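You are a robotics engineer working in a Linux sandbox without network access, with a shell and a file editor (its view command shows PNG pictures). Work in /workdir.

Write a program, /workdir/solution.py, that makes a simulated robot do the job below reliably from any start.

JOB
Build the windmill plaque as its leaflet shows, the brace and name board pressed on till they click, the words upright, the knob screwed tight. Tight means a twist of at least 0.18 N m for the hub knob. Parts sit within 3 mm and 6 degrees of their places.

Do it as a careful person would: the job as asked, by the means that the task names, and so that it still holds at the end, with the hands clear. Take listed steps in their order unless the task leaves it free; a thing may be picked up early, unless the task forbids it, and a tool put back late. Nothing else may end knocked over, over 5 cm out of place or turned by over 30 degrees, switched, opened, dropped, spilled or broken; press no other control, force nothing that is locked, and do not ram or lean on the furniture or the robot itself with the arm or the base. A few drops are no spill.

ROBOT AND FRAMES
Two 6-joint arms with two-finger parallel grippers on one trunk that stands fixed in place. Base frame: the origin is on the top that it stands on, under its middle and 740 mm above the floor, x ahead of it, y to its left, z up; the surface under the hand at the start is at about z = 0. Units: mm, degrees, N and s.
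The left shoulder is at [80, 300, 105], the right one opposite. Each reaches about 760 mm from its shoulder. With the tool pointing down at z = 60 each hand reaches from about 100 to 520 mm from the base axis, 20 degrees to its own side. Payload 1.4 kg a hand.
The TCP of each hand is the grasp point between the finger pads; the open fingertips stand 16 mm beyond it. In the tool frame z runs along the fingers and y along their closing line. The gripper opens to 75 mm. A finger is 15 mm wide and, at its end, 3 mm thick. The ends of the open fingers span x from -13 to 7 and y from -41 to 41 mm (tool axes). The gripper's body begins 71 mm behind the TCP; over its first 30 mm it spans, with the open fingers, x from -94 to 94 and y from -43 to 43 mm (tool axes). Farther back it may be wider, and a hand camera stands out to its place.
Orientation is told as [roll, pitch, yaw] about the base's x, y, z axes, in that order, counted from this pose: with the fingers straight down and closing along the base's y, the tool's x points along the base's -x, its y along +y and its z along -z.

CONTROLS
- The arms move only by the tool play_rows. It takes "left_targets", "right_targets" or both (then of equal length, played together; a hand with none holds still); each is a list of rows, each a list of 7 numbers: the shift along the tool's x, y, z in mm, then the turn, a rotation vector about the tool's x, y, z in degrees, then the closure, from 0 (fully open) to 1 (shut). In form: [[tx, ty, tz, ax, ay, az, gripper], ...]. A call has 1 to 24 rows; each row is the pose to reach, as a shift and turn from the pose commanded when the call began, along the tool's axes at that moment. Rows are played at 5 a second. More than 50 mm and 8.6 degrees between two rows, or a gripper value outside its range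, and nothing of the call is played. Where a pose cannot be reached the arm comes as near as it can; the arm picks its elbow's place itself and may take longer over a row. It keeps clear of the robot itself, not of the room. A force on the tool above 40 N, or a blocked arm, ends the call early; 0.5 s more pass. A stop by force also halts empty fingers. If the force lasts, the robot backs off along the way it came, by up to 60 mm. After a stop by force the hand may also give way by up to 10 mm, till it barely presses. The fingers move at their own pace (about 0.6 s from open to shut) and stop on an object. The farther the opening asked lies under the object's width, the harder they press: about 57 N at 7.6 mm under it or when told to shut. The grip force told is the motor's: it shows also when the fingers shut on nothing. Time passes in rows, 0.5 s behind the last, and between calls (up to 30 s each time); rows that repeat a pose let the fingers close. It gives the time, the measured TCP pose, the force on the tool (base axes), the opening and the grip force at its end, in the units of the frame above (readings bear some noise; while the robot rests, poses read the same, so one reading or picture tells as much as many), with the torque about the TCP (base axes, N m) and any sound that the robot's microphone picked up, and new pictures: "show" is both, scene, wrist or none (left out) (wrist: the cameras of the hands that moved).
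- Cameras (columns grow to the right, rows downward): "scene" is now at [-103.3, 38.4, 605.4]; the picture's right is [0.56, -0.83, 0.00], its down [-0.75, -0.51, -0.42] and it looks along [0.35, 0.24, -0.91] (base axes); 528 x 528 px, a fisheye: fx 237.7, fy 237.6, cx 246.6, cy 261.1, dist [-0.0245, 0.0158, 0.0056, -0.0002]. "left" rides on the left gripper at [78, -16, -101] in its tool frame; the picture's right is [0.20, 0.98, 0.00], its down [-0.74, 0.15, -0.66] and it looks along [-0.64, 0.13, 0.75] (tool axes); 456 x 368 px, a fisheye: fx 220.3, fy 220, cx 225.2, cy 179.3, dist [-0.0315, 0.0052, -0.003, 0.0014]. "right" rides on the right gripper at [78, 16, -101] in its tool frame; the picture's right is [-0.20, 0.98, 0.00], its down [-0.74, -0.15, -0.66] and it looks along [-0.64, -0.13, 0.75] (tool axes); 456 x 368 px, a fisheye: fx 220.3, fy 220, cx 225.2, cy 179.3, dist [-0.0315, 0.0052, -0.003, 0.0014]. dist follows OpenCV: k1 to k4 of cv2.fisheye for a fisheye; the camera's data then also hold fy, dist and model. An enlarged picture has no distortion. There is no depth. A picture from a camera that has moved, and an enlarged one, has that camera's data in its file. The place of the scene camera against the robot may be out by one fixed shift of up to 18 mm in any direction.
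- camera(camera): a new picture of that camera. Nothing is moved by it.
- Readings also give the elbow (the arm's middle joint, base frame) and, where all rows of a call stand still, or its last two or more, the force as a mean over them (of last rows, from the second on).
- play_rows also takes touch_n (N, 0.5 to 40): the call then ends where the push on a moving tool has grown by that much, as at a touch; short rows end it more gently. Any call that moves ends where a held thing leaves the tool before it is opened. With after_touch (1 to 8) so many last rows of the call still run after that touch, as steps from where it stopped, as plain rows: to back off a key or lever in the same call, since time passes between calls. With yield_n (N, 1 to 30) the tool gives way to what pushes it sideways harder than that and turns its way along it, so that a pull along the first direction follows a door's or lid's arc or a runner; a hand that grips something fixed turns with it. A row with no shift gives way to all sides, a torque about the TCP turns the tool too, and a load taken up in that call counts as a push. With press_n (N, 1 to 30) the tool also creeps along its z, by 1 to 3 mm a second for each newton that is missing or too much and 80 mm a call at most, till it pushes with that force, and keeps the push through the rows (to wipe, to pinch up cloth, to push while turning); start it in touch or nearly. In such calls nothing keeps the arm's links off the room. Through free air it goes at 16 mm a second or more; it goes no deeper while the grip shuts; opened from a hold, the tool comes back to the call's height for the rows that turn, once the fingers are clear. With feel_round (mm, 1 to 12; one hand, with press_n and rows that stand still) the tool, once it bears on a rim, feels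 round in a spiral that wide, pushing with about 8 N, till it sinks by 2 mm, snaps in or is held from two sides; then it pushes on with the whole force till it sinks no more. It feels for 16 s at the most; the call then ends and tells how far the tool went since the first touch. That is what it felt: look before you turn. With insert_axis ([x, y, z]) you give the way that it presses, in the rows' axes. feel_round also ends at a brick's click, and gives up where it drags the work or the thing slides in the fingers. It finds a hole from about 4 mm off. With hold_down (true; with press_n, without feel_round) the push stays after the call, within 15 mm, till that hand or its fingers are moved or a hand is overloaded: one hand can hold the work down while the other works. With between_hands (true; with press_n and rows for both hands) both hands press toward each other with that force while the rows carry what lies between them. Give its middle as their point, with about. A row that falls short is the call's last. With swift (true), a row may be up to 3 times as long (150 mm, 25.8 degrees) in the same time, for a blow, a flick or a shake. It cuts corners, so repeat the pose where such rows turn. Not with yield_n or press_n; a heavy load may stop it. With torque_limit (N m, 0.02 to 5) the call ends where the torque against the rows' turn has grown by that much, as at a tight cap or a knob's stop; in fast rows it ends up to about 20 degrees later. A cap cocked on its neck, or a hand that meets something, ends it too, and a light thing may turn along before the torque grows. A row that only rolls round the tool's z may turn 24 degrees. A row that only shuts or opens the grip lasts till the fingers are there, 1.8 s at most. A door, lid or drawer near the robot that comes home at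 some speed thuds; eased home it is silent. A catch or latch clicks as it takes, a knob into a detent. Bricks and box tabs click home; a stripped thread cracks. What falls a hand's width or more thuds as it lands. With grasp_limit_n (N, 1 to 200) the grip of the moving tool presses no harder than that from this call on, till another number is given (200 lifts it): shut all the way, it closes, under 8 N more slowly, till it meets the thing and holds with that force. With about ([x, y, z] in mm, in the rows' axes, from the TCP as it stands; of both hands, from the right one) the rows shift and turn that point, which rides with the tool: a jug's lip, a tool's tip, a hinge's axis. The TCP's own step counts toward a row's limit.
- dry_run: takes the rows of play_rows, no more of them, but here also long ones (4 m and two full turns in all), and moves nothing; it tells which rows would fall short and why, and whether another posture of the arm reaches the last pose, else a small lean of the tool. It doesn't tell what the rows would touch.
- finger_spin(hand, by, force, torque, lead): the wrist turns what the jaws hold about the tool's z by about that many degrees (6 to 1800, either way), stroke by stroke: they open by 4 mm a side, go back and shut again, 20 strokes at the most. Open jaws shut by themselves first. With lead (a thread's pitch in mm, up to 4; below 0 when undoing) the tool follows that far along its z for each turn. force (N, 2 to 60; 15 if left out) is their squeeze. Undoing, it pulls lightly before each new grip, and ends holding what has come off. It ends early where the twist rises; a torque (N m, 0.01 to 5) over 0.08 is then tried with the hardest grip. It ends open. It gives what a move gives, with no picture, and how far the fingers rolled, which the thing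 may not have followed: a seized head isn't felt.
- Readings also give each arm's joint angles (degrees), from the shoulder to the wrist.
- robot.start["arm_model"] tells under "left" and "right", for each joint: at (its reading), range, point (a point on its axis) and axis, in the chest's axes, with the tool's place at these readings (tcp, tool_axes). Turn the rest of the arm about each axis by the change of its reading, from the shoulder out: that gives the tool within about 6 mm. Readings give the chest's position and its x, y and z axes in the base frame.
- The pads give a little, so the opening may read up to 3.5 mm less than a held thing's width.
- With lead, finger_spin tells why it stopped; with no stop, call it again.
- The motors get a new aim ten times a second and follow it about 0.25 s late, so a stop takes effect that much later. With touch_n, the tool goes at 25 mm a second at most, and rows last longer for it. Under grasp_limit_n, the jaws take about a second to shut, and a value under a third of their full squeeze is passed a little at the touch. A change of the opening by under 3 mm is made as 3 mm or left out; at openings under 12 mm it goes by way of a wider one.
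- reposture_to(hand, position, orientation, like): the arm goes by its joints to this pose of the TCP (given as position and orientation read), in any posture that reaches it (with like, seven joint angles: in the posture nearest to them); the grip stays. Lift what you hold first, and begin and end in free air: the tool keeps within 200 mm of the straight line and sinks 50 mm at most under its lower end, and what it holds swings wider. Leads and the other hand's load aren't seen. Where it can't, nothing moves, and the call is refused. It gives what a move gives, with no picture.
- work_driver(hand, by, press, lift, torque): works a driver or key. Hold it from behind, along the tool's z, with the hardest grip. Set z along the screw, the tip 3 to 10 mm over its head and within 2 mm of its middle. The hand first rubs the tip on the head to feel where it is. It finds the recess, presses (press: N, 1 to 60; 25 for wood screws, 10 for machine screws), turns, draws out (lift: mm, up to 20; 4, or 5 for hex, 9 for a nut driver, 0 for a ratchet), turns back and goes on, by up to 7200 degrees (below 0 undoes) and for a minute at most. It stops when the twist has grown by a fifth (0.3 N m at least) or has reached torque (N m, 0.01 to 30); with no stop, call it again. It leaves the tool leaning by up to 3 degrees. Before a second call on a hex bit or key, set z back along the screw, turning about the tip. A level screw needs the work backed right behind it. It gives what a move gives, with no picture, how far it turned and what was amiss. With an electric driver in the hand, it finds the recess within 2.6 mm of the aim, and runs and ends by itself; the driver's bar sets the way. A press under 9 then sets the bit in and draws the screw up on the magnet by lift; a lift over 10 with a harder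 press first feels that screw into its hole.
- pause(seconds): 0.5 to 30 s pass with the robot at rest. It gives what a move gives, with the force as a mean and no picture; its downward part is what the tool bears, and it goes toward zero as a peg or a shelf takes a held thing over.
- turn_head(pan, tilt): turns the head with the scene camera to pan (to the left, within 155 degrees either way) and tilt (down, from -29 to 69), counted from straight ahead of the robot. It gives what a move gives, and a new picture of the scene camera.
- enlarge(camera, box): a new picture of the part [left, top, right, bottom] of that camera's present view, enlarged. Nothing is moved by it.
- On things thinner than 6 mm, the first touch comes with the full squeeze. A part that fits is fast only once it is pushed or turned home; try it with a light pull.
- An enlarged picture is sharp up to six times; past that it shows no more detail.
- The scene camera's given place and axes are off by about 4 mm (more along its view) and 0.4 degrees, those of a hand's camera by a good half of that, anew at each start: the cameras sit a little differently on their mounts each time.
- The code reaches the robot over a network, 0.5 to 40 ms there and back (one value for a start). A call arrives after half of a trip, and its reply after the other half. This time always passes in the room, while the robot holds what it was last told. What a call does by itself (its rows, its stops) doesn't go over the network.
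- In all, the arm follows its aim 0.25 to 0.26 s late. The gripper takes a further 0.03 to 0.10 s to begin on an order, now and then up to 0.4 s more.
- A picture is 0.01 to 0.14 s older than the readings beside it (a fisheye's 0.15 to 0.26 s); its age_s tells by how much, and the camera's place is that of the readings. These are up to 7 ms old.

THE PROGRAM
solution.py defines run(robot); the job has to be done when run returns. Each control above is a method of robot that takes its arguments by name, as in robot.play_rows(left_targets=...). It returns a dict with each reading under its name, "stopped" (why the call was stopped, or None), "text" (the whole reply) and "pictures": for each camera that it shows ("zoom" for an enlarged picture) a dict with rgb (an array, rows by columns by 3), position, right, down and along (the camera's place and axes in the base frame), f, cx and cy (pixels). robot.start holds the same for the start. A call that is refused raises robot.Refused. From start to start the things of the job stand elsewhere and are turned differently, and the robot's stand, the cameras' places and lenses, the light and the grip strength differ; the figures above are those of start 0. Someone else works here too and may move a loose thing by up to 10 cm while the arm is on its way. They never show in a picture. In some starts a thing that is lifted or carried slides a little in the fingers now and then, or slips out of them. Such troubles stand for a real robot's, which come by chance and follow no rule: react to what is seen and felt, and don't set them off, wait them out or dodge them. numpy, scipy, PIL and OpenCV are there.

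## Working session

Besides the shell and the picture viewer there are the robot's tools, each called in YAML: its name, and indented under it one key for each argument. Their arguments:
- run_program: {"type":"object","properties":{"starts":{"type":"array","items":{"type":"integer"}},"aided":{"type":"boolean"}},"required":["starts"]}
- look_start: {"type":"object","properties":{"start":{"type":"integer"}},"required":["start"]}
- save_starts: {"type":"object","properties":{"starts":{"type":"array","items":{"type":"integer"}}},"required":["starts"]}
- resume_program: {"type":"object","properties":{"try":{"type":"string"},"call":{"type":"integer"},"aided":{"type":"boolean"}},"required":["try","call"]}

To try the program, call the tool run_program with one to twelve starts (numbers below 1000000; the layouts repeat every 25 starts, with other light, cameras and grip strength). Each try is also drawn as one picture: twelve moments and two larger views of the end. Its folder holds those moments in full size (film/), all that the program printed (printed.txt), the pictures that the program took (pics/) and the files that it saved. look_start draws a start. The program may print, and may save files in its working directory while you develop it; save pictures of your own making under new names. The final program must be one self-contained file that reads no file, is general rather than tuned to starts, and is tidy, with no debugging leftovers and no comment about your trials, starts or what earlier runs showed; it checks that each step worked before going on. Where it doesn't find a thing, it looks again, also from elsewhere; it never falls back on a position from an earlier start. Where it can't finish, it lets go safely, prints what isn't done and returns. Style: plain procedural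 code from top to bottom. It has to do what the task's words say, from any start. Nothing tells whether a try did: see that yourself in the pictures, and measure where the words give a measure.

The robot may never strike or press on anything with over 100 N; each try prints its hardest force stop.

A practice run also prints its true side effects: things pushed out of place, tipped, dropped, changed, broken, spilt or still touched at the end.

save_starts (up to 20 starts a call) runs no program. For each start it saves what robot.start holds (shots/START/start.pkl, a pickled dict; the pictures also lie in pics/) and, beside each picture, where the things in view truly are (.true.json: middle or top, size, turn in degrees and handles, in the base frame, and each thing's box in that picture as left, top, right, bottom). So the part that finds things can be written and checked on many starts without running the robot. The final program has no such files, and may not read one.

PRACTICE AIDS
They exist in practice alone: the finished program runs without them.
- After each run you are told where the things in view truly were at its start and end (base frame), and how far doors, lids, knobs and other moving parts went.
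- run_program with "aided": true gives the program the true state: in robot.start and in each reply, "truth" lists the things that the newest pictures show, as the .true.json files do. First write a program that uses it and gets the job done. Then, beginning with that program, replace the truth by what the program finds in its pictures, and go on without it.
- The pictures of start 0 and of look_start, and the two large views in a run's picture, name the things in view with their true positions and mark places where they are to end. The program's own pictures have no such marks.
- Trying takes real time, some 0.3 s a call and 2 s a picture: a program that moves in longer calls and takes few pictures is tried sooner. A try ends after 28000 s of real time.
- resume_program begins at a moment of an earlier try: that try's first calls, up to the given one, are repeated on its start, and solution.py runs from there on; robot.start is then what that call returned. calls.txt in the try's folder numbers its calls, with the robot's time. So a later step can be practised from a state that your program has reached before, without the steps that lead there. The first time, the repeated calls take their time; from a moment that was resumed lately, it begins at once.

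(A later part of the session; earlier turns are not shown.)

```bash
cd /workdir && cat dev/src/00_head.py dev/src/10_pose.py dev/src/20_solids.py dev/src/25_kit.py
```

```text
"""Builds the windmill plaque: legs, brace, name board, wheel, red sails, silver sails, cover, knob.

The arms' readings are off by centimetres, so the mat and the plaque serve as landmarks: in every picture the
outlines of solid models are fitted to the edges seen, which places the camera, the parts and what the hand holds.
Lengths are in mm and angles in degrees.
"""
import itertools
import math
import re

import cv2
import numpy as np
from scipy.linalg import block_diag
from scipy.ndimage import gaussian_filter1d, maximum_filter1d
from scipy.spatial.distance import cdist
from scipy.spatial.transform import Rotation
from scipy.special import expit


class Trouble(Exception):
    """A step that did not work and has to be tried anew."""


# ---------------------------------------------------------------- poses (4 x 4 matrices)

UP = np.array([0.0, 0.0, 1.0])


def shift(x=0.0, y=0.0, z=0.0):
    pose = np.eye(4)
    pose[:3, 3] = x, y, z
    return pose


def turn(x=0.0, y=0.0, z=0.0):
    """The pose of a rotation vector."""
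    pose = np.eye(4)
    pose[:3, :3] = cv2.Rodrigues(np.radians([x, y, z], dtype=float))[0]
    return pose


def inv(pose):
    out = np.eye(4)
    out[:3, :3] = pose[:3, :3].T
    out[:3, 3] = -pose[:3, :3].T @ pose[:3, 3]
    return out


def carry(pose, points):
    return np.asarray(points, float) @ pose[:3, :3].T + pose[:3, 3]


def nudged(pose, step):
    """The pose shifted by step[:3] and turned about its own origin by step[3:], in outer axes."""
    out = pose.copy()
    out[:3, :3] = turn(*step[3:])[:3, :3] @ pose[:3, :3]
    out[:3, 3] += step[:3]
    return out


def gap(start, end):
    """The step that nudges start onto end."""
    spin = Rotation.from_matrix(end[:3, :3] @ start[:3, :3].T).as_rotvec(degrees=True)
    return np.r_[end[:3, 3] - start[:3, 3], spin]


def heading(pose):
    return math.degrees(math.atan2(pose[1, 0], pose[0, 0]))


def lean(pose):
    return math.degrees(math.acos(np.clip(pose[2, 2], -1.0, 1.0)))


def unit(vectors):
    return vectors / (np.linalg.norm(vectors, axis=-1, keepdims=True) + 1e-12)


def spread(*deviations):
    """The covariance of a nudge with these standard deviations."""
    return np.diag(np.square(deviations, dtype=float))


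def spread_about(pivot, covariance, pose):
    """The covariance of a nudge of the pose, from that of a nudge about the pivot and in its axes."""
    slopes = block_diag(pivot[:3, :3], pivot[:3, :3])
    slopes[:3, 3:] = np.radians(np.cross(pivot[:3, :3].T, pose[:3, 3] - pivot[:3, 3]).T)
    return slopes @ covariance @ slopes.T


# ---------------------------------------------------------------- solids

def rectangle(x0, x1, y0, y1):
    return np.array([[x0, y0], [x1, y0], [x1, y1], [x0, y1]], float)


def circle(radius, x=0.0, y=0.0, sides=32):
    angles = np.arange(sides) * 2 * np.pi / sides
    return np.c_[x + radius * np.cos(angles), y + radius * np.sin(angles)]


def at_height(outline, z):
    return np.c_[outline, np.full(len(outline), float(z))]


def loft(rings, paint, pose=np.eye(4)):
    """A convex solid through rings of corners, listed from the bottom up and anticlockwise.

    Each of its edges holds its two ends and the normals of the two faces that meet there.
    """
    rings = carry(pose, np.array(rings))
    ahead = np.roll(rings, -1, axis=1)
    sides = unit(np.cross(ahead[1:] - rings[:-1], rings[1:] - ahead[:-1]))
    ends = unit(np.cross(rings, ahead).sum(axis=1))
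    count = rings.shape[1]
    layers = np.concatenate([np.tile(-ends[0], (1, count, 1)), sides, np.tile(ends[-1], (1, count, 1))])
    edges = [np.stack([rings, ahead, layers[:-1], layers[1:]], axis=2),
             np.stack([rings[:-1], rings[1:], sides, np.roll(sides, 1, axis=1)], axis=2)]
    normals = np.vstack([sides.reshape(-1, 3), -ends[0], ends[-1]])
    anchors = np.vstack([rings[:-1].reshape(-1, 3), rings[0, 0], rings[-1, 0]])
    return {"edges": np.vstack([edge.reshape(-1, 4, 3) for edge in edges]), "paint": paint,
            "planes": np.c_[normals, (normals * anchors).sum(axis=1)], "corners": rings.reshape(-1, 3)}


def prism(outline, z0, z1, paint, pose=np.eye(4)):
    return loft([at_height(outline, z0), at_height(outline, z1)], paint, pose)


def lathe(profile, paint, x=0.0, y=0.0, sides=32):
    return loft([at_height(circle(radius, x, y, sides), z) for radius, z in profile], paint)


def rod(start, end, radius):
    way = unit(np.subtract(end, start))
    pose = shift(*start)
    pose[:3, :3] = Rotation.align_vectors([way], [UP])[0].as_matrix()
    return prism(circle(radius, sides=8), -0.8 * radius, math.dist(start, end) + 0.8 * radius, "black", pose)


def drawn(outline, z, paint):
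    """A line on a top face: it shows where that face does, and hides nothing."""
    points = at_height(outline, z)
    normals = np.tile(UP, (len(points) - 1, 1))
    return {"edges": np.stack([points[:-1], points[1:], normals, normals], axis=1), "paint": paint}


def pierced(outer, inner, z0, z1, paint, hole_paint):
    """The pieces of a prism with a hole: the edges of both walls, and the sectors that hide what lies behind."""
    wall = prism(inner, z0, z1, paint)["edges"][:2 * len(inner)]
    wall[:, 2:, :2] *= -1
    pieces = [{"edges": prism(outer, z0, z1, paint)["edges"], "paint": paint}, {"edges": wall, "paint": hole_paint}]
    share = len(outer) // len(inner)
    for i in range(len(inner)):
        arc = np.roll(outer, -share * i, axis=0)[:share + 1]
        sector = prism(np.vstack([inner[i], arc, inner[(i + 1) % len(inner)]]), z0, z1, paint)
        pieces.append({**sector, "edges": sector["edges"][:0]})
    return pieces


def shape(pieces):
    edges = np.vstack([piece["edges"] for piece in pieces])
    fold = (edges[:, 2] * edges[:, 3]).sum(axis=1)
    solids = [piece for piece in pieces if "planes" in piece]
    most = max(len(solid["planes"]) for solid in solids)
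    centres = np.array([solid["corners"].mean(axis=0) for solid in solids])
    return {"edges": edges,
            "paint": np.repeat([piece["paint"] for piece in pieces], [len(piece["edges"]) for piece in pieces]),
            "sharp": (fold < 0.5) | (fold > 0.99999),
            "planes": np.array([np.resize(solid["planes"], (most, 4)) for solid in solids]),
            "corners": [solid["corners"] for solid in solids],
            "centres": centres,
            "radii": np.array([np.linalg.norm(solid["corners"] - centre, axis=1).max()
                               for solid, centre in zip(solids, centres)])}


def hidden(body, pose, eye, points, margin=0.0):
    """Which points the body, grown by the margin, hides from the eye."""
    back = inv(pose)
    eye, points = carry(back, eye), carry(back, points)
    ways, centres = points - eye, body["centres"] - eye
    lengths = (ways ** 2).sum(axis=1, keepdims=True)
    reach = ways @ centres.T
    share = np.clip(reach / lengths, 0.0, 1.0)
    miss = (centres ** 2).sum(axis=1) - share * (2 * reach - share * lengths)
    rows, solids = np.nonzero(miss < (body["radii"] + 2 * margin) ** 2)
    planes = body["planes"][solids]
    near = (body["planes"] @ np.r_[eye, -1.0] - margin)[solids]
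    far = np.einsum("nkj,nj->nk", planes[..., :3], points[rows]) - planes[..., 3] - margin
    with np.errstate(divide="ignore", invalid="ignore"):
        crossing = near / (near - far)
    enter = np.where(near > 0, np.where(far > 0, 1.0, crossing), 0.0).max(axis=1)
    leave = np.where(far > 0, crossing, 1.0).min(axis=1)
    out = np.zeros(len(points), bool)
    out[rows[enter < leave]] = True
    return out


def skin(body, spacing=7.0):
    """Points spread over the edges of a body."""
    shares = np.linspace(0, 1, 24)[:, None, None]
    points = (body["edges"][:, 0] * (1 - shares) + body["edges"][:, 1] * shares).reshape(-1, 3)
    points = points[np.argsort(points[:, 2], kind="stable")]
    return points[np.unique(np.floor(points / spacing), axis=0, return_index=True)[1]]


def distance(points, body, pose, most=30.0):
    """How near the points come to a body, if nearer than the most that matters."""
    points = carry(inv(pose), points)
    rows, solids = np.nonzero(cdist(points, body["centres"]) < body["radii"] + most)
    planes = body["planes"][solids]
    return (np.einsum("nkj,nj->nk", planes[..., :3], points[rows]) - planes[..., 3]).max(axis=1).min(initial=most)


# ---------------------------------------------------------------- the kit

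MAT_TOP = 9.0
MAT_HALF = np.array([170.0, 430.0])
PLAQUE_TOP = 25.0
PLAQUE_HALF = np.array([150.0, 115.0])
UPPER_PEG, LOWER_PEG = np.array([-78.0, 34.0]), np.array([-126.0, 47.0])
PEG_TOP = 20.0
HUB_X, HUB_TOP, SCREW_TOP = 40.0, 30.0, 70.0
BAR_HEIGHT = 12.0
LEG_HOLES = (-60.4, -10.67)
WHEEL_DISC, BOSS_TOP = 5.0, 16.0
SAIL_RADIUS = 59.7
# The words on the name board, over 105 by 14 mm.
WORDS = ["########..###....#######..####...###......###....###..###.###.###.###.",
         ".###..##..###....###..##...###..####......##......##..###...#..##...#.",
         ".###.#....####...###.###...####.####......##......##..###.##...##.....",
         ".#####...##.##...######....####.####......###.....##..######...#####..",
         ".###.#...######..###.##....#.#######......###....###..###......##.....",
         ".###....##...##..###.###...#.###.###......###..#####..###......##...##",
         "####...###..#########.###.###.##.###.....############.####....########"]


def mat_body():
    pieces = [prism(rectangle(-MAT_HALF[0], MAT_HALF[0], -MAT_HALF[1], MAT_HALF[1]), -0.05, 0.0, "green")]
    pieces += [drawn([[x, -405], [x, 405]], 0.0, "grid") for x in range(-160, 161, 40)]
    pieces += [drawn([[-158, y], [158, y]], 0.0, "grid") for y in range(-390, 411, 40)]
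    return shape(pieces)


def leaflet_body():
    return shape([prism(rectangle(0, 4, -212, 212), 0.0, 303.0, "white", turn(y=29.4))])


def fittings():
    """The pegs, the hub, its square post and its screw."""
    pieces = [lathe([(3, 0.1), (3, PEG_TOP - 1.3), (1.7, PEG_TOP)], "wood", x, side * y, 12)
              for x, y in (UPPER_PEG, LOWER_PEG) for side in (1, -1)]
    pieces.append(lathe([(20, 0.1), (20, HUB_TOP - 1), (19, HUB_TOP)], "black", HUB_X))
    pieces.append(loft([at_height(rectangle(HUB_X - half, HUB_X + half, -half, half), z)
                        for half, z in ((7, HUB_TOP + 0.1), (7, 43.8), (5, 45.8))], "wood"))
    pieces.append(lathe([(3, 45.9), (3, SCREW_TOP - 1.2), (1.8, SCREW_TOP)], "steel", HUB_X, sides=12))
    return pieces


def plaque_body():
    """The origin is the middle of its face; x points from the pegs to the hub."""
    grooves = [drawn([[-148, y], [148, y]], 0.0, "groove") for y in (-57.72, 0.0, 57.72)]
    return shape([prism(rectangle(-150, 150, -115, 115), -14.0, 0.0, "white"), *grooves, *fittings()])


def bar_body(length, width, paint, holes=()):
    pieces = [prism(rectangle(-length / 2, length / 2, -width / 2, width / 2), 0.0, BAR_HEIGHT, paint)]
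    return shape(pieces + [drawn(circle(3.6, x, sides=16)[np.r_[:16, 0]], BAR_HEIGHT, "hole") for x in holes])


def wheel_body():
    pieces = pierced(circle(82, sides=48), circle(74.6, sides=24), 0.0, WHEEL_DISC, "black", "black")
    square, eighth = circle(7.35 * math.sqrt(2), sides=4), turn(z=45)[:2, :2]
    pieces += pierced(circle(28) @ eighth.T, square @ eighth.T, 0.0, WHEEL_DISC, "black", "hole")
    pieces[-5]["edges"] = pieces[-5]["edges"][:4]
    pieces += pierced(circle(13.5) @ eighth.T, square @ eighth.T, WHEEL_DISC, BOSS_TOP, "black", "hole")
    pieces[-5]["edges"] = pieces[-5]["edges"][4:]
    arc = np.radians(np.linspace(11.8, 33.2, 4))
    wedge = np.vstack([[13.5, 5.6], 27.4 * np.c_[np.cos(arc), np.sin(arc)]])
    for angle in range(0, 360, 45):
        pieces.append(prism(rectangle(26, 76, -2.95, 2.95), 0.15, WHEEL_DISC - 0.1, "black", turn(z=angle)))
        pieces.append(prism(wedge, WHEEL_DISC + 0.1, 15.5, "black", turn(z=angle)))
        x, y, _ = carry(turn(z=angle), [22, 0, 0])
        pieces.append(lathe([(2, WHEEL_DISC + 0.1), (2, 11.8), (0.4, 13.4)], "wood", x, y, 8))
    return shape(pieces)


def sail_pieces(paint, pose=np.eye(4)):
    """The origin is under its middle; x points from the stem to the blade."""
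    corner = np.radians(np.linspace(0, 109, 5))
    half = np.vstack([np.c_[41 + 4 * np.cos(corner), 22.3 + 4 * np.sin(corner)], [-1.0, 12.0]])
    blade = prism(np.vstack([half, half[::-1] * [1, -1]]), -0.75, 0.75, paint, pose @ shift(z=12.9) @ turn(x=12))
    return [prism(rectangle(-45, 31, -5, 5), 0.0, BAR_HEIGHT, paint, pose), blade]


def cover_body():
    rim = circle(3.75, sides=16)[np.r_[:16, 0]]
    return shape([lathe([(28, 0), (28, 9.3), (26.5, 10.5)], "white", sides=48), drawn(rim, 10.5, "hole")])


def knob_body():
    foot = lathe([(10, 0), (10, 4)], "black")
    return shape([foot, lathe([(11.2, 4), (14, 8.8), (14, 19.4), (13, 22.2), (6.4, 29)], "black")])


# For each kind: its solid, its colour, and the turn after which its outline repeats.
KINDS = {"mat": (mat_body(), "green", 180), "plaque": (plaque_body(), "white", 180),
         "leaflet": (leaflet_body(), "white", 360),
         "leg": (bar_body(150, 14, "black", LEG_HOLES), "black", 180),
         "brace": (bar_body(90, 14, "black"), "black", 180),
         "name board": (bar_body(130, 28, "red"), "red", 180),
         "wheel": (wheel_body(), "black", 45),
         "red sail": (shape(sail_pieces("red")), "red", 360),
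         "silver sail": (shape(sail_pieces("white")), "white", 360),
         "cover": (cover_body(), "white", 1), "knob": (knob_body(), "black", 1)}
BODY, PAINT, PERIOD = ({kind: entry[i] for kind, entry in KINDS.items()} for i in range(3))
PARTS = list(KINDS)[3:]
SKIN = {kind: skin(BODY[kind]) for kind in PARTS}
FITTINGS = shape(fittings())
ALL_SAILS = shape([piece for angle in range(0, 360, 45)
                   for piece in sail_pieces("white" if angle % 90 else "red", turn(z=angle) @ shift(SAIL_RADIUS))])
MAT_RIM = {**BODY["mat"], "sharp": BODY["mat"]["paint"] != "grid"}
```

```bash
cd /workdir && cat dev/src/35_fit.py dev/src/40_arm.py dev/src/50_look.py
```

```text
# ---------------------------------------------------------------- fitting solids to pictures
#
# A thing has a kind, a body, a pose and the covariance ("spread") of that pose. A shot has its pictures, all from
# one camera pose, the spread of that pose, and the blockers that hide things in it.

def thing(kind, pose, covariance, body=None):
    return {"kind": kind, "body": body or BODY[kind], "pose": pose, "spread": covariance}


def aim(shot, pose):
    for holder in (shot, *shot["pics"]):
        holder["pose"] = pose


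def edges_of(shot, pic, item, others):
    spacing = {"mat": 8.0, "plaque": 5.0}.get(item["kind"], 3.0) * (1.0 if pic["dist"] is not None else 1.5)
    blockers = [(other["body"], other["pose"], 0.3) for other in others
                if other is not item and other["kind"] != "mat"]
    return outline(pic, item["body"], item["pose"], shot["blockers"] + blockers, spacing)


def best_nudge(outlines, pose, covariance):
    """The likeliest nudge of a pose that lays outlines (picture, edge) on their pictures, by rounds of draws."""
    root = np.linalg.cholesky(covariance)
    slopes = np.vstack([leverage(edge, pose) for _, edge in outlines]) @ root
    if len(slopes) < 10:
        return np.zeros(6)
    reach = int(np.clip(3.5 * np.percentile(np.linalg.norm(slopes, axis=1), 90), 5, 70))
    fits = np.vstack([likeness(pic, edge, reach) for pic, edge in outlines])
    dice = np.random.default_rng(0)
    best, mean, scatter = np.zeros(6), np.zeros(6), 1.7 * np.eye(6)
    for blur in (0.12, 0.08, 0.05, 0.03, 0.0):
        width = max(0.7, blur * reach)
        table = np.pad(gaussian_filter1d(maximum_filter1d(fits, int(width) | 1), width), ((0, 0), (1, 1)))
        table /= math.sqrt(width)
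        draws = np.vstack([best, dice.multivariate_normal(mean, scatter, 100 * min(reach, 25))])
        steps = np.clip(np.rint(draws @ slopes.T).astype(int) + reach + 1, 0, 2 * reach + 2)
        scores = table[np.arange(len(table)), steps].sum(axis=1)
        elite = draws[np.argsort(0.012 * (draws ** 2).sum(axis=1) - np.log(scores + 1e-6))[:30]]
        best, mean, scatter = elite[0], elite.mean(axis=0), 1.5 * np.cov(elite.T) + 1e-3 * np.eye(6)
    return root @ best


def fit(shot, items, others=(), rough=(), reaches=(6, 4, 3, 3)):
    """Moves the camera and the items till their outlines lie on the pictures' edges.

    The rough ones (the shot itself, or items) are first sought over their whole spread. The others only hide.
    Each item gets its "seen" count of outline points and their "match" from 0 to 1.
    """
    movers, everything = [shot, *items], [*items, *others]
    starts = [mover.get("prior", mover["pose"]) for mover in movers]
    prior = block_diag(*[np.linalg.inv(mover["spread"]) for mover in movers])
    steps = np.array([gap(start, mover["pose"]) for start, mover in zip(starts, movers)])

    def move():
        aim(shot, nudged(starts[0], steps[0]))
        for item, start, step in zip(items, starts[1:], steps[1:]):
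            item["pose"] = nudged(start, step)

    for mover in rough:
        index = [mover is each for each in movers].index(True)
        group = [mover] if index else items
        outlines = [(pic, edges_of(shot, pic, item, everything)) for pic in shot["pics"] for item in group]
        steps[index] += best_nudge(outlines, mover["pose"], mover["spread"]) * (1 if index else -1)
        move()
    for reach in reaches:
        normal, pull = prior.copy(), -prior @ steps.ravel()
        for index, item in enumerate(items, 1):
            found = []
            for pic in shot["pics"]:
                edge = edges_of(shot, pic, item, everything)
                offsets, strength = nearest_edges(pic, edge, reach)
                scale = np.linalg.norm(edge["across"], axis=1)
                slack = np.hypot(0.55, 0.1 * scale) * max(1.0, reach / 3.6)
                weights = 0.15 * np.clip((strength - 1.5) / 6, 0, 1) / (slack ** 2 + offsets ** 2)
                slopes = np.zeros((len(offsets), len(movers), 6))
                slopes[:, 0], slopes[:, index] = -leverage(edge, shot["pose"]), leverage(edge, item["pose"])
                slopes = slopes.reshape(len(offsets), steps.size)
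                # A whole outline may show a little too wide or too narrow; that says nothing about its distance.
                bulge = edge["rim"] * np.hypot(0.15, 0.12 * scale)
                common = weights * bulge / math.sqrt(1 + weights @ bulge ** 2)
                weighted = slopes * weights[:, None] - np.outer(common, common @ slopes)
                normal += weighted.T @ slopes
                pull += weighted.T @ offsets
                telling = edge["rim"] | np.isin(edge["paint"], ("grid", "groove"))
                found.append((np.exp(-0.5 * (offsets / np.hypot(0.9, 0.2 * scale)) ** 2) * (strength > 2))[telling])
            found = np.concatenate(found)
            item["seen"], item["match"] = len(found), found.sum() / max(len(found), 1)
        steps += np.linalg.solve(normal, pull).reshape(-1, 6)
        move()
    covariance = np.linalg.inv(normal)
    for index, mover in enumerate(movers):
        mover.pop("prior", None)
        mover["spread"] = covariance[6 * index:6 * index + 6, 6 * index:6 * index + 6]


def sharpness(pic, points):
    """The picture's pixels per mm on level ground at these points."""
    ways = pic["pose"][:3, 3] - points
    return pic["focal"][0] * ways[..., 2] / (ways ** 2).sum(axis=-1)


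def top_view(pic, low, high, z, cell, blockers):
    """A level grid of points (rows along x), their pixels, and which of them the picture shows well."""
    x, y = np.meshgrid(np.arange(low[0], high[0], cell), np.arange(low[1], high[1], cell), indexing="ij")
    points = np.dstack([x, y, np.full(x.shape, float(z))])
    known = ~unseen(pic, points.reshape(-1, 3), blockers).reshape(x.shape)
    return points, project(pic, points), known & (sharpness(pic, points) > (0.27 if cell < 4 else 0.1))


def shadow(body, pose, eye, low, size, z, cell):
    """How much of each cell of a level grid a body covers, as seen from the eye."""
    mask = np.zeros(3 * np.array(size), np.uint8)
    for corners in body["corners"]:
        corners = carry(pose, corners)
        corners = eye + (corners - eye) * ((z - eye[2]) / np.minimum(corners[:, 2:] - eye[2], -20.0))
        hull = cv2.convexHull(np.rint(48 * (corners[:, 1::-1] - low[1::-1]) / cell + 16).astype(np.int32))
        cv2.fillConvexPoly(mask, hull, 255, shift=4)
    return cv2.resize(mask, None, fx=1 / 3, fy=1 / 3, interpolation=cv2.INTER_AREA).astype(np.float32) / 255


def grown(image, radius):
    width = 2 * round(radius) + 1
    return cv2.dilate(image.astype(np.float32), cv2.getStructuringElement(cv2.MORPH_ELLIPSE, (width, width)))


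def search(pic, kind, poses, radius, blockers, cell=1.5):
    """Slides the poses within the radius to where the kind's colour fills its outline best, and ends around it.

    Gives the best one's score (1 for a perfect fit in full view), its share in view, its area and the pose.
    """
    body, eye = BODY[kind], pic["pose"][:3, 3]
    middle = carry(poses[0], body["centres"][0] * UP)
    half = np.linalg.norm(np.vstack(body["corners"]), axis=1).max() + 25
    slack = round(radius / cell)
    low = middle[:2] - half - slack * cell
    _, pixels, known = top_view(pic, low, 2 * middle[:2] - low, middle[2], cell, blockers)
    paint = sample(pic["paints"][PAINT[kind]], pixels)
    if kind == "mat":
        paint += sample(sum(pic["paints"].values()) - pic["paints"]["green"], pixels) / 2
    elif PAINT[kind] == "red":
        paint = -grown(-grown(paint, 5 / cell), 5 / cell)
    known = known.astype(np.float32)
    paint = cv2.GaussianBlur(paint * known, (0, 0), 1.0)
    size = tuple(np.array(known.shape) - 2 * slack)
    results = []
    for pose in poses:
        inside = shadow(body, pose, eye, low + slack * cell, size, middle[2], cell)
        around = grown(inside, 5) - grown(inside, 2)
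        inside = cv2.GaussianBlur(inside, (0, 0), 1.0)
        area = (inside ** 2).sum()
        scores = (cv2.matchTemplate(paint, 2 * inside - 0.7 * around, cv2.TM_CCORR)
                  - cv2.matchTemplate(known, inside ** 2, cv2.TM_CCORR))
        row, column = np.unravel_index(scores.argmax(), scores.shape)
        shown = (known[row:row + size[0], column:column + size[1]] * inside ** 2).sum()
        results.append((scores[row, column] / area, shown / area, area * cell ** 2,
                        shift((row - slack) * cell, (column - slack) * cell) @ pose))
    return max(results, key=lambda result: result[0])


# ---------------------------------------------------------------- the arms' geometry

HANDS = ("left", "right")
SIDE = {"left": 1.0, "right": -1.0}
OTHER = {"left": "right", "right": "left"}
DOWN = np.diag([-1.0, 1.0, -1.0, 1.0])
# With the upper arm upright and the tool down: a point on each joint's axis, the axis, and the tool.
JOINT_POINTS = np.array([[60, 0, 64], [80, 0, 105], [80, 0, 369], [325, 0, 429], [325, 0, 355], [325, 0, 320]], float)
JOINT_AXES = np.array([[0, 0, -1], [0, 1, 0], [0, 1, 0], [0, 1, 0], [1, 0, 0], [0, 0, 1]], float)
JOINT_ZERO = np.array([0, 0, 90, 90, 90, 0], float)
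JOINT_LOW = np.array([-148, -88, 2, -88, 2, -118], float)
JOINT_HIGH = np.array([173, 118, 175, 88, 178, 118], float)
TOOL_ZERO = shift(281.0, 0.0, 188.7) @ DOWN


def chain(hand, joints):
    """The joints' points and axes, and the tool's pose, at these joint angles."""
    mirror = np.array([SIDE[hand], 1.0, SIDE[hand]])
    pose = shift(0.0, 300.0 * SIDE[hand], 0.0)
    points, axes = [], []
    for point, axis, angle in zip(JOINT_POINTS, JOINT_AXES * mirror, joints - JOINT_ZERO):
        points.append(carry(pose, point))
        axes.append(pose[:3, :3] @ axis)
        pose = pose @ shift(*point) @ turn(*(axis * angle)) @ shift(*-point)
    return np.array(points), np.array(axes), pose @ TOOL_ZERO


def joints_for(hand, tool):
    """The elbow-up joint angles for a tool pose, or None where it is too far away."""
    side = SIDE[hand]
    wrist = carry(tool, [-44.0, 0.0, -166.3]) - [60.0, 300.0 * side, 105.0]
    swing = math.atan2(wrist[1], wrist[0])
    local = turn(z=-math.degrees(swing))[:3, :3] @ tool[:3, :3] @ DOWN[:3, :3]
    pitch = math.atan2(local[0, 2], local[2, 2])
    sway = -math.asin(np.clip(local[1, 2], -1, 1))
    roll = math.atan2(local[1, 0], local[1, 1])
    out = math.hypot(wrist[0], wrist[1]) - 20.0 + 74.0 * math.sin(pitch)
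    rise = wrist[2] + 74.0 * math.cos(pitch)
    upper, fore, crook = 264.0, math.hypot(245.0, 60.0), math.atan2(60.0, 245.0)
    span = math.hypot(out, rise)
    if not 40.0 < span < upper + fore:
        return None
    shoulder = math.atan2(out, rise) - math.acos((upper ** 2 + span ** 2 - fore ** 2) / (2 * upper * span))
    elbow = math.acos((span ** 2 - upper ** 2 - fore ** 2) / (2 * upper * fore)) + crook - math.pi / 2
    return JOINT_ZERO + np.degrees([-side * swing, shoulder, elbow, pitch - shoulder - elbow, side * sway, side * roll])


# An arm's error: six joint offsets, the shift and the tilt of its base, and a nudge that holds only near one pose.
ERROR_SIZES = np.array([2.2] * 6 + [12.0, 12.0, 1.5, 0.15, 0.15] + [1.2] * 3 + [0.3] * 3)
LOCAL = slice(11, 17)


def base_error(error):
    return shift(*error[6:9]) @ turn(*error[9:11])


def tool_at(arm, joints, error=None):
    """Where the tool truly is at these joint readings."""
    error = arm["error"] if error is None else error
    return nudged(base_error(error) @ chain(arm["hand"], joints + error[:6])[2], error[LOCAL])


def readings_for(arm, tool):
    """The joint readings at which the tool truly has this pose, or None."""
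    error = arm["error"]
    joints = joints_for(arm["hand"], inv(base_error(error)) @ nudged(tool, -error[LOCAL]))
    return None if joints is None else joints - error[:6]


def told_tool(reading, hand):
    pose = shift(*reading[hand + "_position"])
    pose[:3, :3] = Rotation.from_euler("xyz", reading[hand + "_orientation"], degrees=True).as_matrix()
    return pose @ DOWN


def joints_now(cell, hand):
    joints = joints_for(hand, told_tool(cell["reading"], hand))
    return np.delete(np.array(cell["reading"][hand + "_joint angles"], float), 2) if joints is None else joints


def tool_now(cell, hand):
    return tool_at(cell["arms"][hand], joints_now(cell, hand))


def width_now(cell, hand):
    return cell["reading"][hand + "_width"]


# A finger's cross sections in the tool's axes: z, the span in x, and the thickness.
FINGER = [(-52.0, -51.7, 5.6, 23.9), (-13.0, -29.2, 5.3, 7.7), (16.0, -8.3, 4.5, 2.9)]
FINGERTIP = np.array([-1.9, 0.0, 16.0])
FULL_OPENING = 75.0


def finger_pieces(width, sections):
    pieces = []
    for side in (1, -1):
        rings = [at_height(rectangle(x0, x1, *sorted([side * (width / 2 + 0.36), side * (width / 2 + thickness)])), z)
                 for z, x0, x1, thickness in sections]
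        pieces += [loft(pair, "black") for pair in zip(rings, rings[1:])]
    return pieces


def fingers_body(width):
    """The fingers, with only those edges that show as their outline."""
    pieces = finger_pieces(width, FINGER)
    for piece in pieces:
        piece["edges"] = piece["edges"][piece["edges"][:, :2, 2].max(axis=1) > FINGER[0][0]]
    body = shape(pieces)
    body["sharp"][:] = False
    return body


def gripper_body(width):
    return shape([*finger_pieces(width, [(-75.0, -60.0, 8.0, 26.0), *FINGER]),
                  prism(rectangle(-95, 20, -50, 50), -200.0, -64.0, "black")])


def gripper_points(width):
    """Points all over the lower side of the hand, in the tool's axes."""
    z = np.array([16, 11, 5, -3, -13, -26, -39, -52.0])
    x0, x1, thickness = (np.interp(z, *np.array(FINGER).T[[0, i]]) for i in (1, 2, 3))
    fingers = [np.c_[x0 + share * (x1 - x0), side * (width / 2 + outer * thickness), z]
               for share in (0, 0.25, 0.5, 0.75, 1) for side in (1, -1) for outer in (0, 1)]
    body = itertools.product(np.linspace(-94, 94, 9), (-43, -15, 15, 43), (-71, -120))
    return np.vstack([*fingers, list(body), at_height(circle(50, -44, sides=8), -200)])


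def stand_pieces(cell):
    """The arms' feet and the pole of the scene camera."""
    x, y = np.mean([arm["error"][6:8] for arm in cell["arms"].values()], axis=0)
    pieces = [lathe([(44, 0), (44, 55)], "black", x + 8, y, 12), rod([x + 8, y, 50], [x - 120, y, 500], 24)]
    for foot in (y + 300, y - 300):
        pieces += [prism(rectangle(x + 25, x + 95, foot - 100, foot + 100), 0.0, 8.0, "black"),
                   lathe([(48, 0), (48, 140)], "black", x + 62, foot, 12)]
    return pieces


def arm_pieces(cell, hand, joints):
    arm = cell["arms"][hand]
    points, _, tool = chain(hand, joints + arm["error"][:6])
    points, tool = carry(base_error(arm["error"]), points), base_error(arm["error"]) @ tool
    crook = points[2] + 60 * unit(np.cross(points[3] - points[2], np.cross(UP, points[3] - points[0])))
    return [rod(points[1], points[2], 45), rod(points[2], crook, 50), rod(crook, points[3], 45),
            rod(points[3], points[4], 45), rod(points[4], carry(tool, [-44, 0, -100]), 45),
            prism(rectangle(-95, 100, -62, 62), -125.0, -50.0, "black", tool),
            *[prism(rectangle(-45, 6, y - 15, y + 15), -50.0, 16.0, "black", tool)
              for y in np.array([1, -1]) * (width_now(cell, hand) / 2 + 10)]]


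# ---------------------------------------------------------------- looking

FIXED = spread(*[1e-3] * 6)
LYING = spread(0.7, 0.7, 0.05, 0.02, 0.02, 0.2)


def act(cell, control, **arguments):
    reply = getattr(cell["robot"], control)(**arguments)
    record(control, arguments, reply)  # dbg
    if "left_position" in reply:
        cell["reading"] = reply
    cell["heard"] += str(reply.get("heard") or "")
    return reply


def snap(cell, camera):
    return picture(act(cell, "camera", camera=camera)["pictures"][camera], cell["gains"][camera])


def close_up(cell, camera, pic, points, least=65):
    """An enlarged picture of the part of the camera's picture where these points lie."""
    pixels = project(pic, points)
    size = np.array(pic["rgb"].shape[1::-1])
    half = int(np.clip(np.ptp(pixels, axis=0).max() / 2 + 12, least, 125))
    middle = np.clip((pixels.min(axis=0) + pixels.max(axis=0)) / 2, half, size - half).astype(int)
    reply = act(cell, "enlarge", camera=camera, box=[*(middle - half).tolist(), *(middle + half).tolist()])
    return {**picture(reply["pictures"]["zoom"], cell["gains"][camera].copy()), "pose": pic["pose"]}


def corners_of(item):
    return carry(item["pose"], np.vstack(item["body"]["corners"]))


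def level(pose, z):
    return shift(*pose[:2, 3], z) @ turn(z=heading(pose))


def ground(cell, points):
    """The height of the table, the mat or the plaque under these points."""
    on_mat = (np.abs(carry(inv(cell["mat"]["pose"]), points)[..., :2]) < MAT_HALF).all(axis=-1)
    on_plaque = (np.abs(carry(inv(cell["plaque"]["pose"]), points)[..., :2]) < PLAQUE_HALF).all(axis=-1)
    return np.where(on_plaque, PLAQUE_TOP, MAT_TOP * on_mat)


def set_plaque(cell, pose):
    """Notes where the plaque lies, with all that is mounted on it."""
    cell["plaque"].update(pose=level(pose, PLAQUE_TOP), spread=LYING)
    for part in cell["mounted"]:
        part["pose"] = cell["plaque"]["pose"] @ part["sits"]


def robot_blockers(cell, hands):
    pieces = [piece for hand in hands for piece in arm_pieces(cell, hand, joints_now(cell, hand))]
    return [(shape(stand_pieces(cell) + pieces), np.eye(4), 14.0)]


def sure(item, least=0.55):
    return item["seen"] > 10 and item["match"] > least


def register(cell, shot, loose_camera):
    """Places the camera on the mat and the plaque; where the plaque is not found at its place, it is sought anew."""
    others = cell["mounted"] + cell["loose"]
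    best = None
    for doubt, plaque_spread in ((1, LYING), (9, LYING), (1, spread(35, 35, 0.05, 0.02, 0.02, 8))):
        trial = {**shot, "pics": [dict(shot["pics"][0])], "spread": doubt * shot["spread"]}
        mat, plaque = dict(cell["mat"]), {**cell["plaque"], "spread": plaque_spread}
        if plaque_spread is LYING:
            fit(trial, [mat, plaque], others, [trial] * loose_camera)
        else:
            fit(trial, [mat], [plaque, *others], [trial])
            fit(trial, [mat, plaque], cell["loose"], [plaque, plaque, plaque])
            fit(trial, [mat, plaque], cell["loose"], [plaque])
        doubts = [item["seen"] * max(0.0, least - item["match"]) for item, least in ((mat, 0.35), (plaque, 0.55))]
        score = mat["seen"] * mat["match"] + plaque["seen"] * plaque["match"]
        note("register", doubt, [(i["seen"], round(i["match"], 2)) for i in (mat, plaque)])  # dbg
        if best is None or score > 1.2 * best[0] + 10:
            best = score, trial["pose"], plaque["pose"], sum(doubts)
        if best[3] < 8:
            break
    return best[1:]


def wrist_shot(cell, hand, focus=None):
    """Takes a picture with the hand's camera, and an enlarged one of the focus points."""
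    arm, joints = cell["arms"][hand], joints_now(cell, hand)
    moved = gap(arm["looked from"], tool_at(arm, joints))
    kept = np.ones(len(ERROR_SIZES))
    kept[LOCAL] = 0.97 * math.exp(-(np.linalg.norm(moved[:3]) + 3 * np.linalg.norm(moved[3:])) / 200)
    arm["error"] = kept * arm["error"]
    arm["spread"] = np.outer(kept, kept) * arm["spread"] + np.diag((1.0003 - kept ** 2) * ERROR_SIZES ** 2)
    tool = tool_at(arm, joints)
    camera = tool @ arm["mount"]
    slopes = np.array([gap(camera, tool_at(arm, joints, arm["error"] + step) @ arm["mount"])
                       for step in 0.01 * np.eye(len(ERROR_SIZES))]).T / 0.01
    pics = [{**snap(cell, hand), "pose": camera}]
    if focus is not None:
        pics.append(close_up(cell, hand, pics[0], focus))
    return {"pics": pics, "pose": camera, "spread": slopes @ arm["spread"] @ slopes.T, "slopes": slopes, "hand": hand}


def blockers_at(cell, hand, camera):
    """The hand, the rest of the robot, and last what the hand holds."""
    arm = cell["arms"][hand]
    tool = camera @ inv(arm["mount"])
    blockers = [(gripper_body(width_now(cell, hand)), tool, 1.2), *robot_blockers(cell, [OTHER[hand]])]
    return blockers + ([(BODY[arm["load"]], tool @ arm["grip"], 2.0)] if arm["load"] else [])


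def place_camera(cell, shot):
    """Finds where the hand's camera truly is, and lets the arm's error follow."""
    keep("place_camera", cell, shot)  # dbg
    hand = shot["hand"]
    arm = cell["arms"][hand]
    expected, doubt = shot["pose"], shot["spread"]
    shot["blockers"] = blockers_at(cell, hand, expected)
    camera, plaque_pose, misfit = register(cell, shot, 2 if np.trace(doubt[3:, 3:]) > 2 else 1)
    if misfit > 25:
        raise Trouble("the mat and the plaque are not where they were")
    set_plaque(cell, plaque_pose)
    aim(shot, camera)
    shot["blockers"] = blockers_at(cell, hand, camera)
    shot["prior"] = expected
    fit(shot, [dict(cell["mat"]), cell["plaque"]], cell["mounted"] + cell["loose"], reaches=(4, 3, 3))
    set_plaque(cell, cell["plaque"]["pose"])
    shot["spread"] = shot["spread"] + spread(0.1, 0.1, 0.1, 0.03, 0.03, 0.03)
    gain = arm["spread"] @ shot["slopes"].T @ np.linalg.inv(doubt)
    for _ in range(3):
        arm["error"] = arm["error"] + gain @ gap(tool_now(cell, hand) @ arm["mount"], shot["pose"])
    arm["spread"] = arm["spread"] - gain @ (0.98 * doubt - 0.98 * shot["spread"]) @ gain.T
    arm["looked from"] = tool_now(cell, hand)
    note("camera", hand, gap(expected, shot["pose"]), "plaque", cell["plaque"]["seen"], cell["plaque"]["match"])  # dbg


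def look(cell, hand, focus=None):
    shot = wrist_shot(cell, hand, focus)
    place_camera(cell, shot)
    return shot


def find_fingers(cell, shot):
    """Finds how the camera sits on the hand, from the outline of the fingers."""
    hand = shot["hand"]
    arm = cell["arms"][hand]
    view = {"pics": [dict(pic) for pic in shot["pics"]], "spread": arm["mount spread"], "blockers": []}
    aim(view, arm["mount"])
    fingers = thing("fingers", np.eye(4), FIXED, fingers_body(width_now(cell, hand)))
    fit(view, [fingers], rough=[view])
    note("fingers", hand, fingers["match"], gap(arm["mount"], view["pose"]))  # dbg
    if not sure(fingers, 0.45):
        raise Trouble(f"the {hand} camera does not show the fingers")
    arm["mount"], arm["mount spread"] = view["pose"], view["spread"] + spread(0.3, 0.3, 0.3, 0.03, 0.03, 0.03)
```

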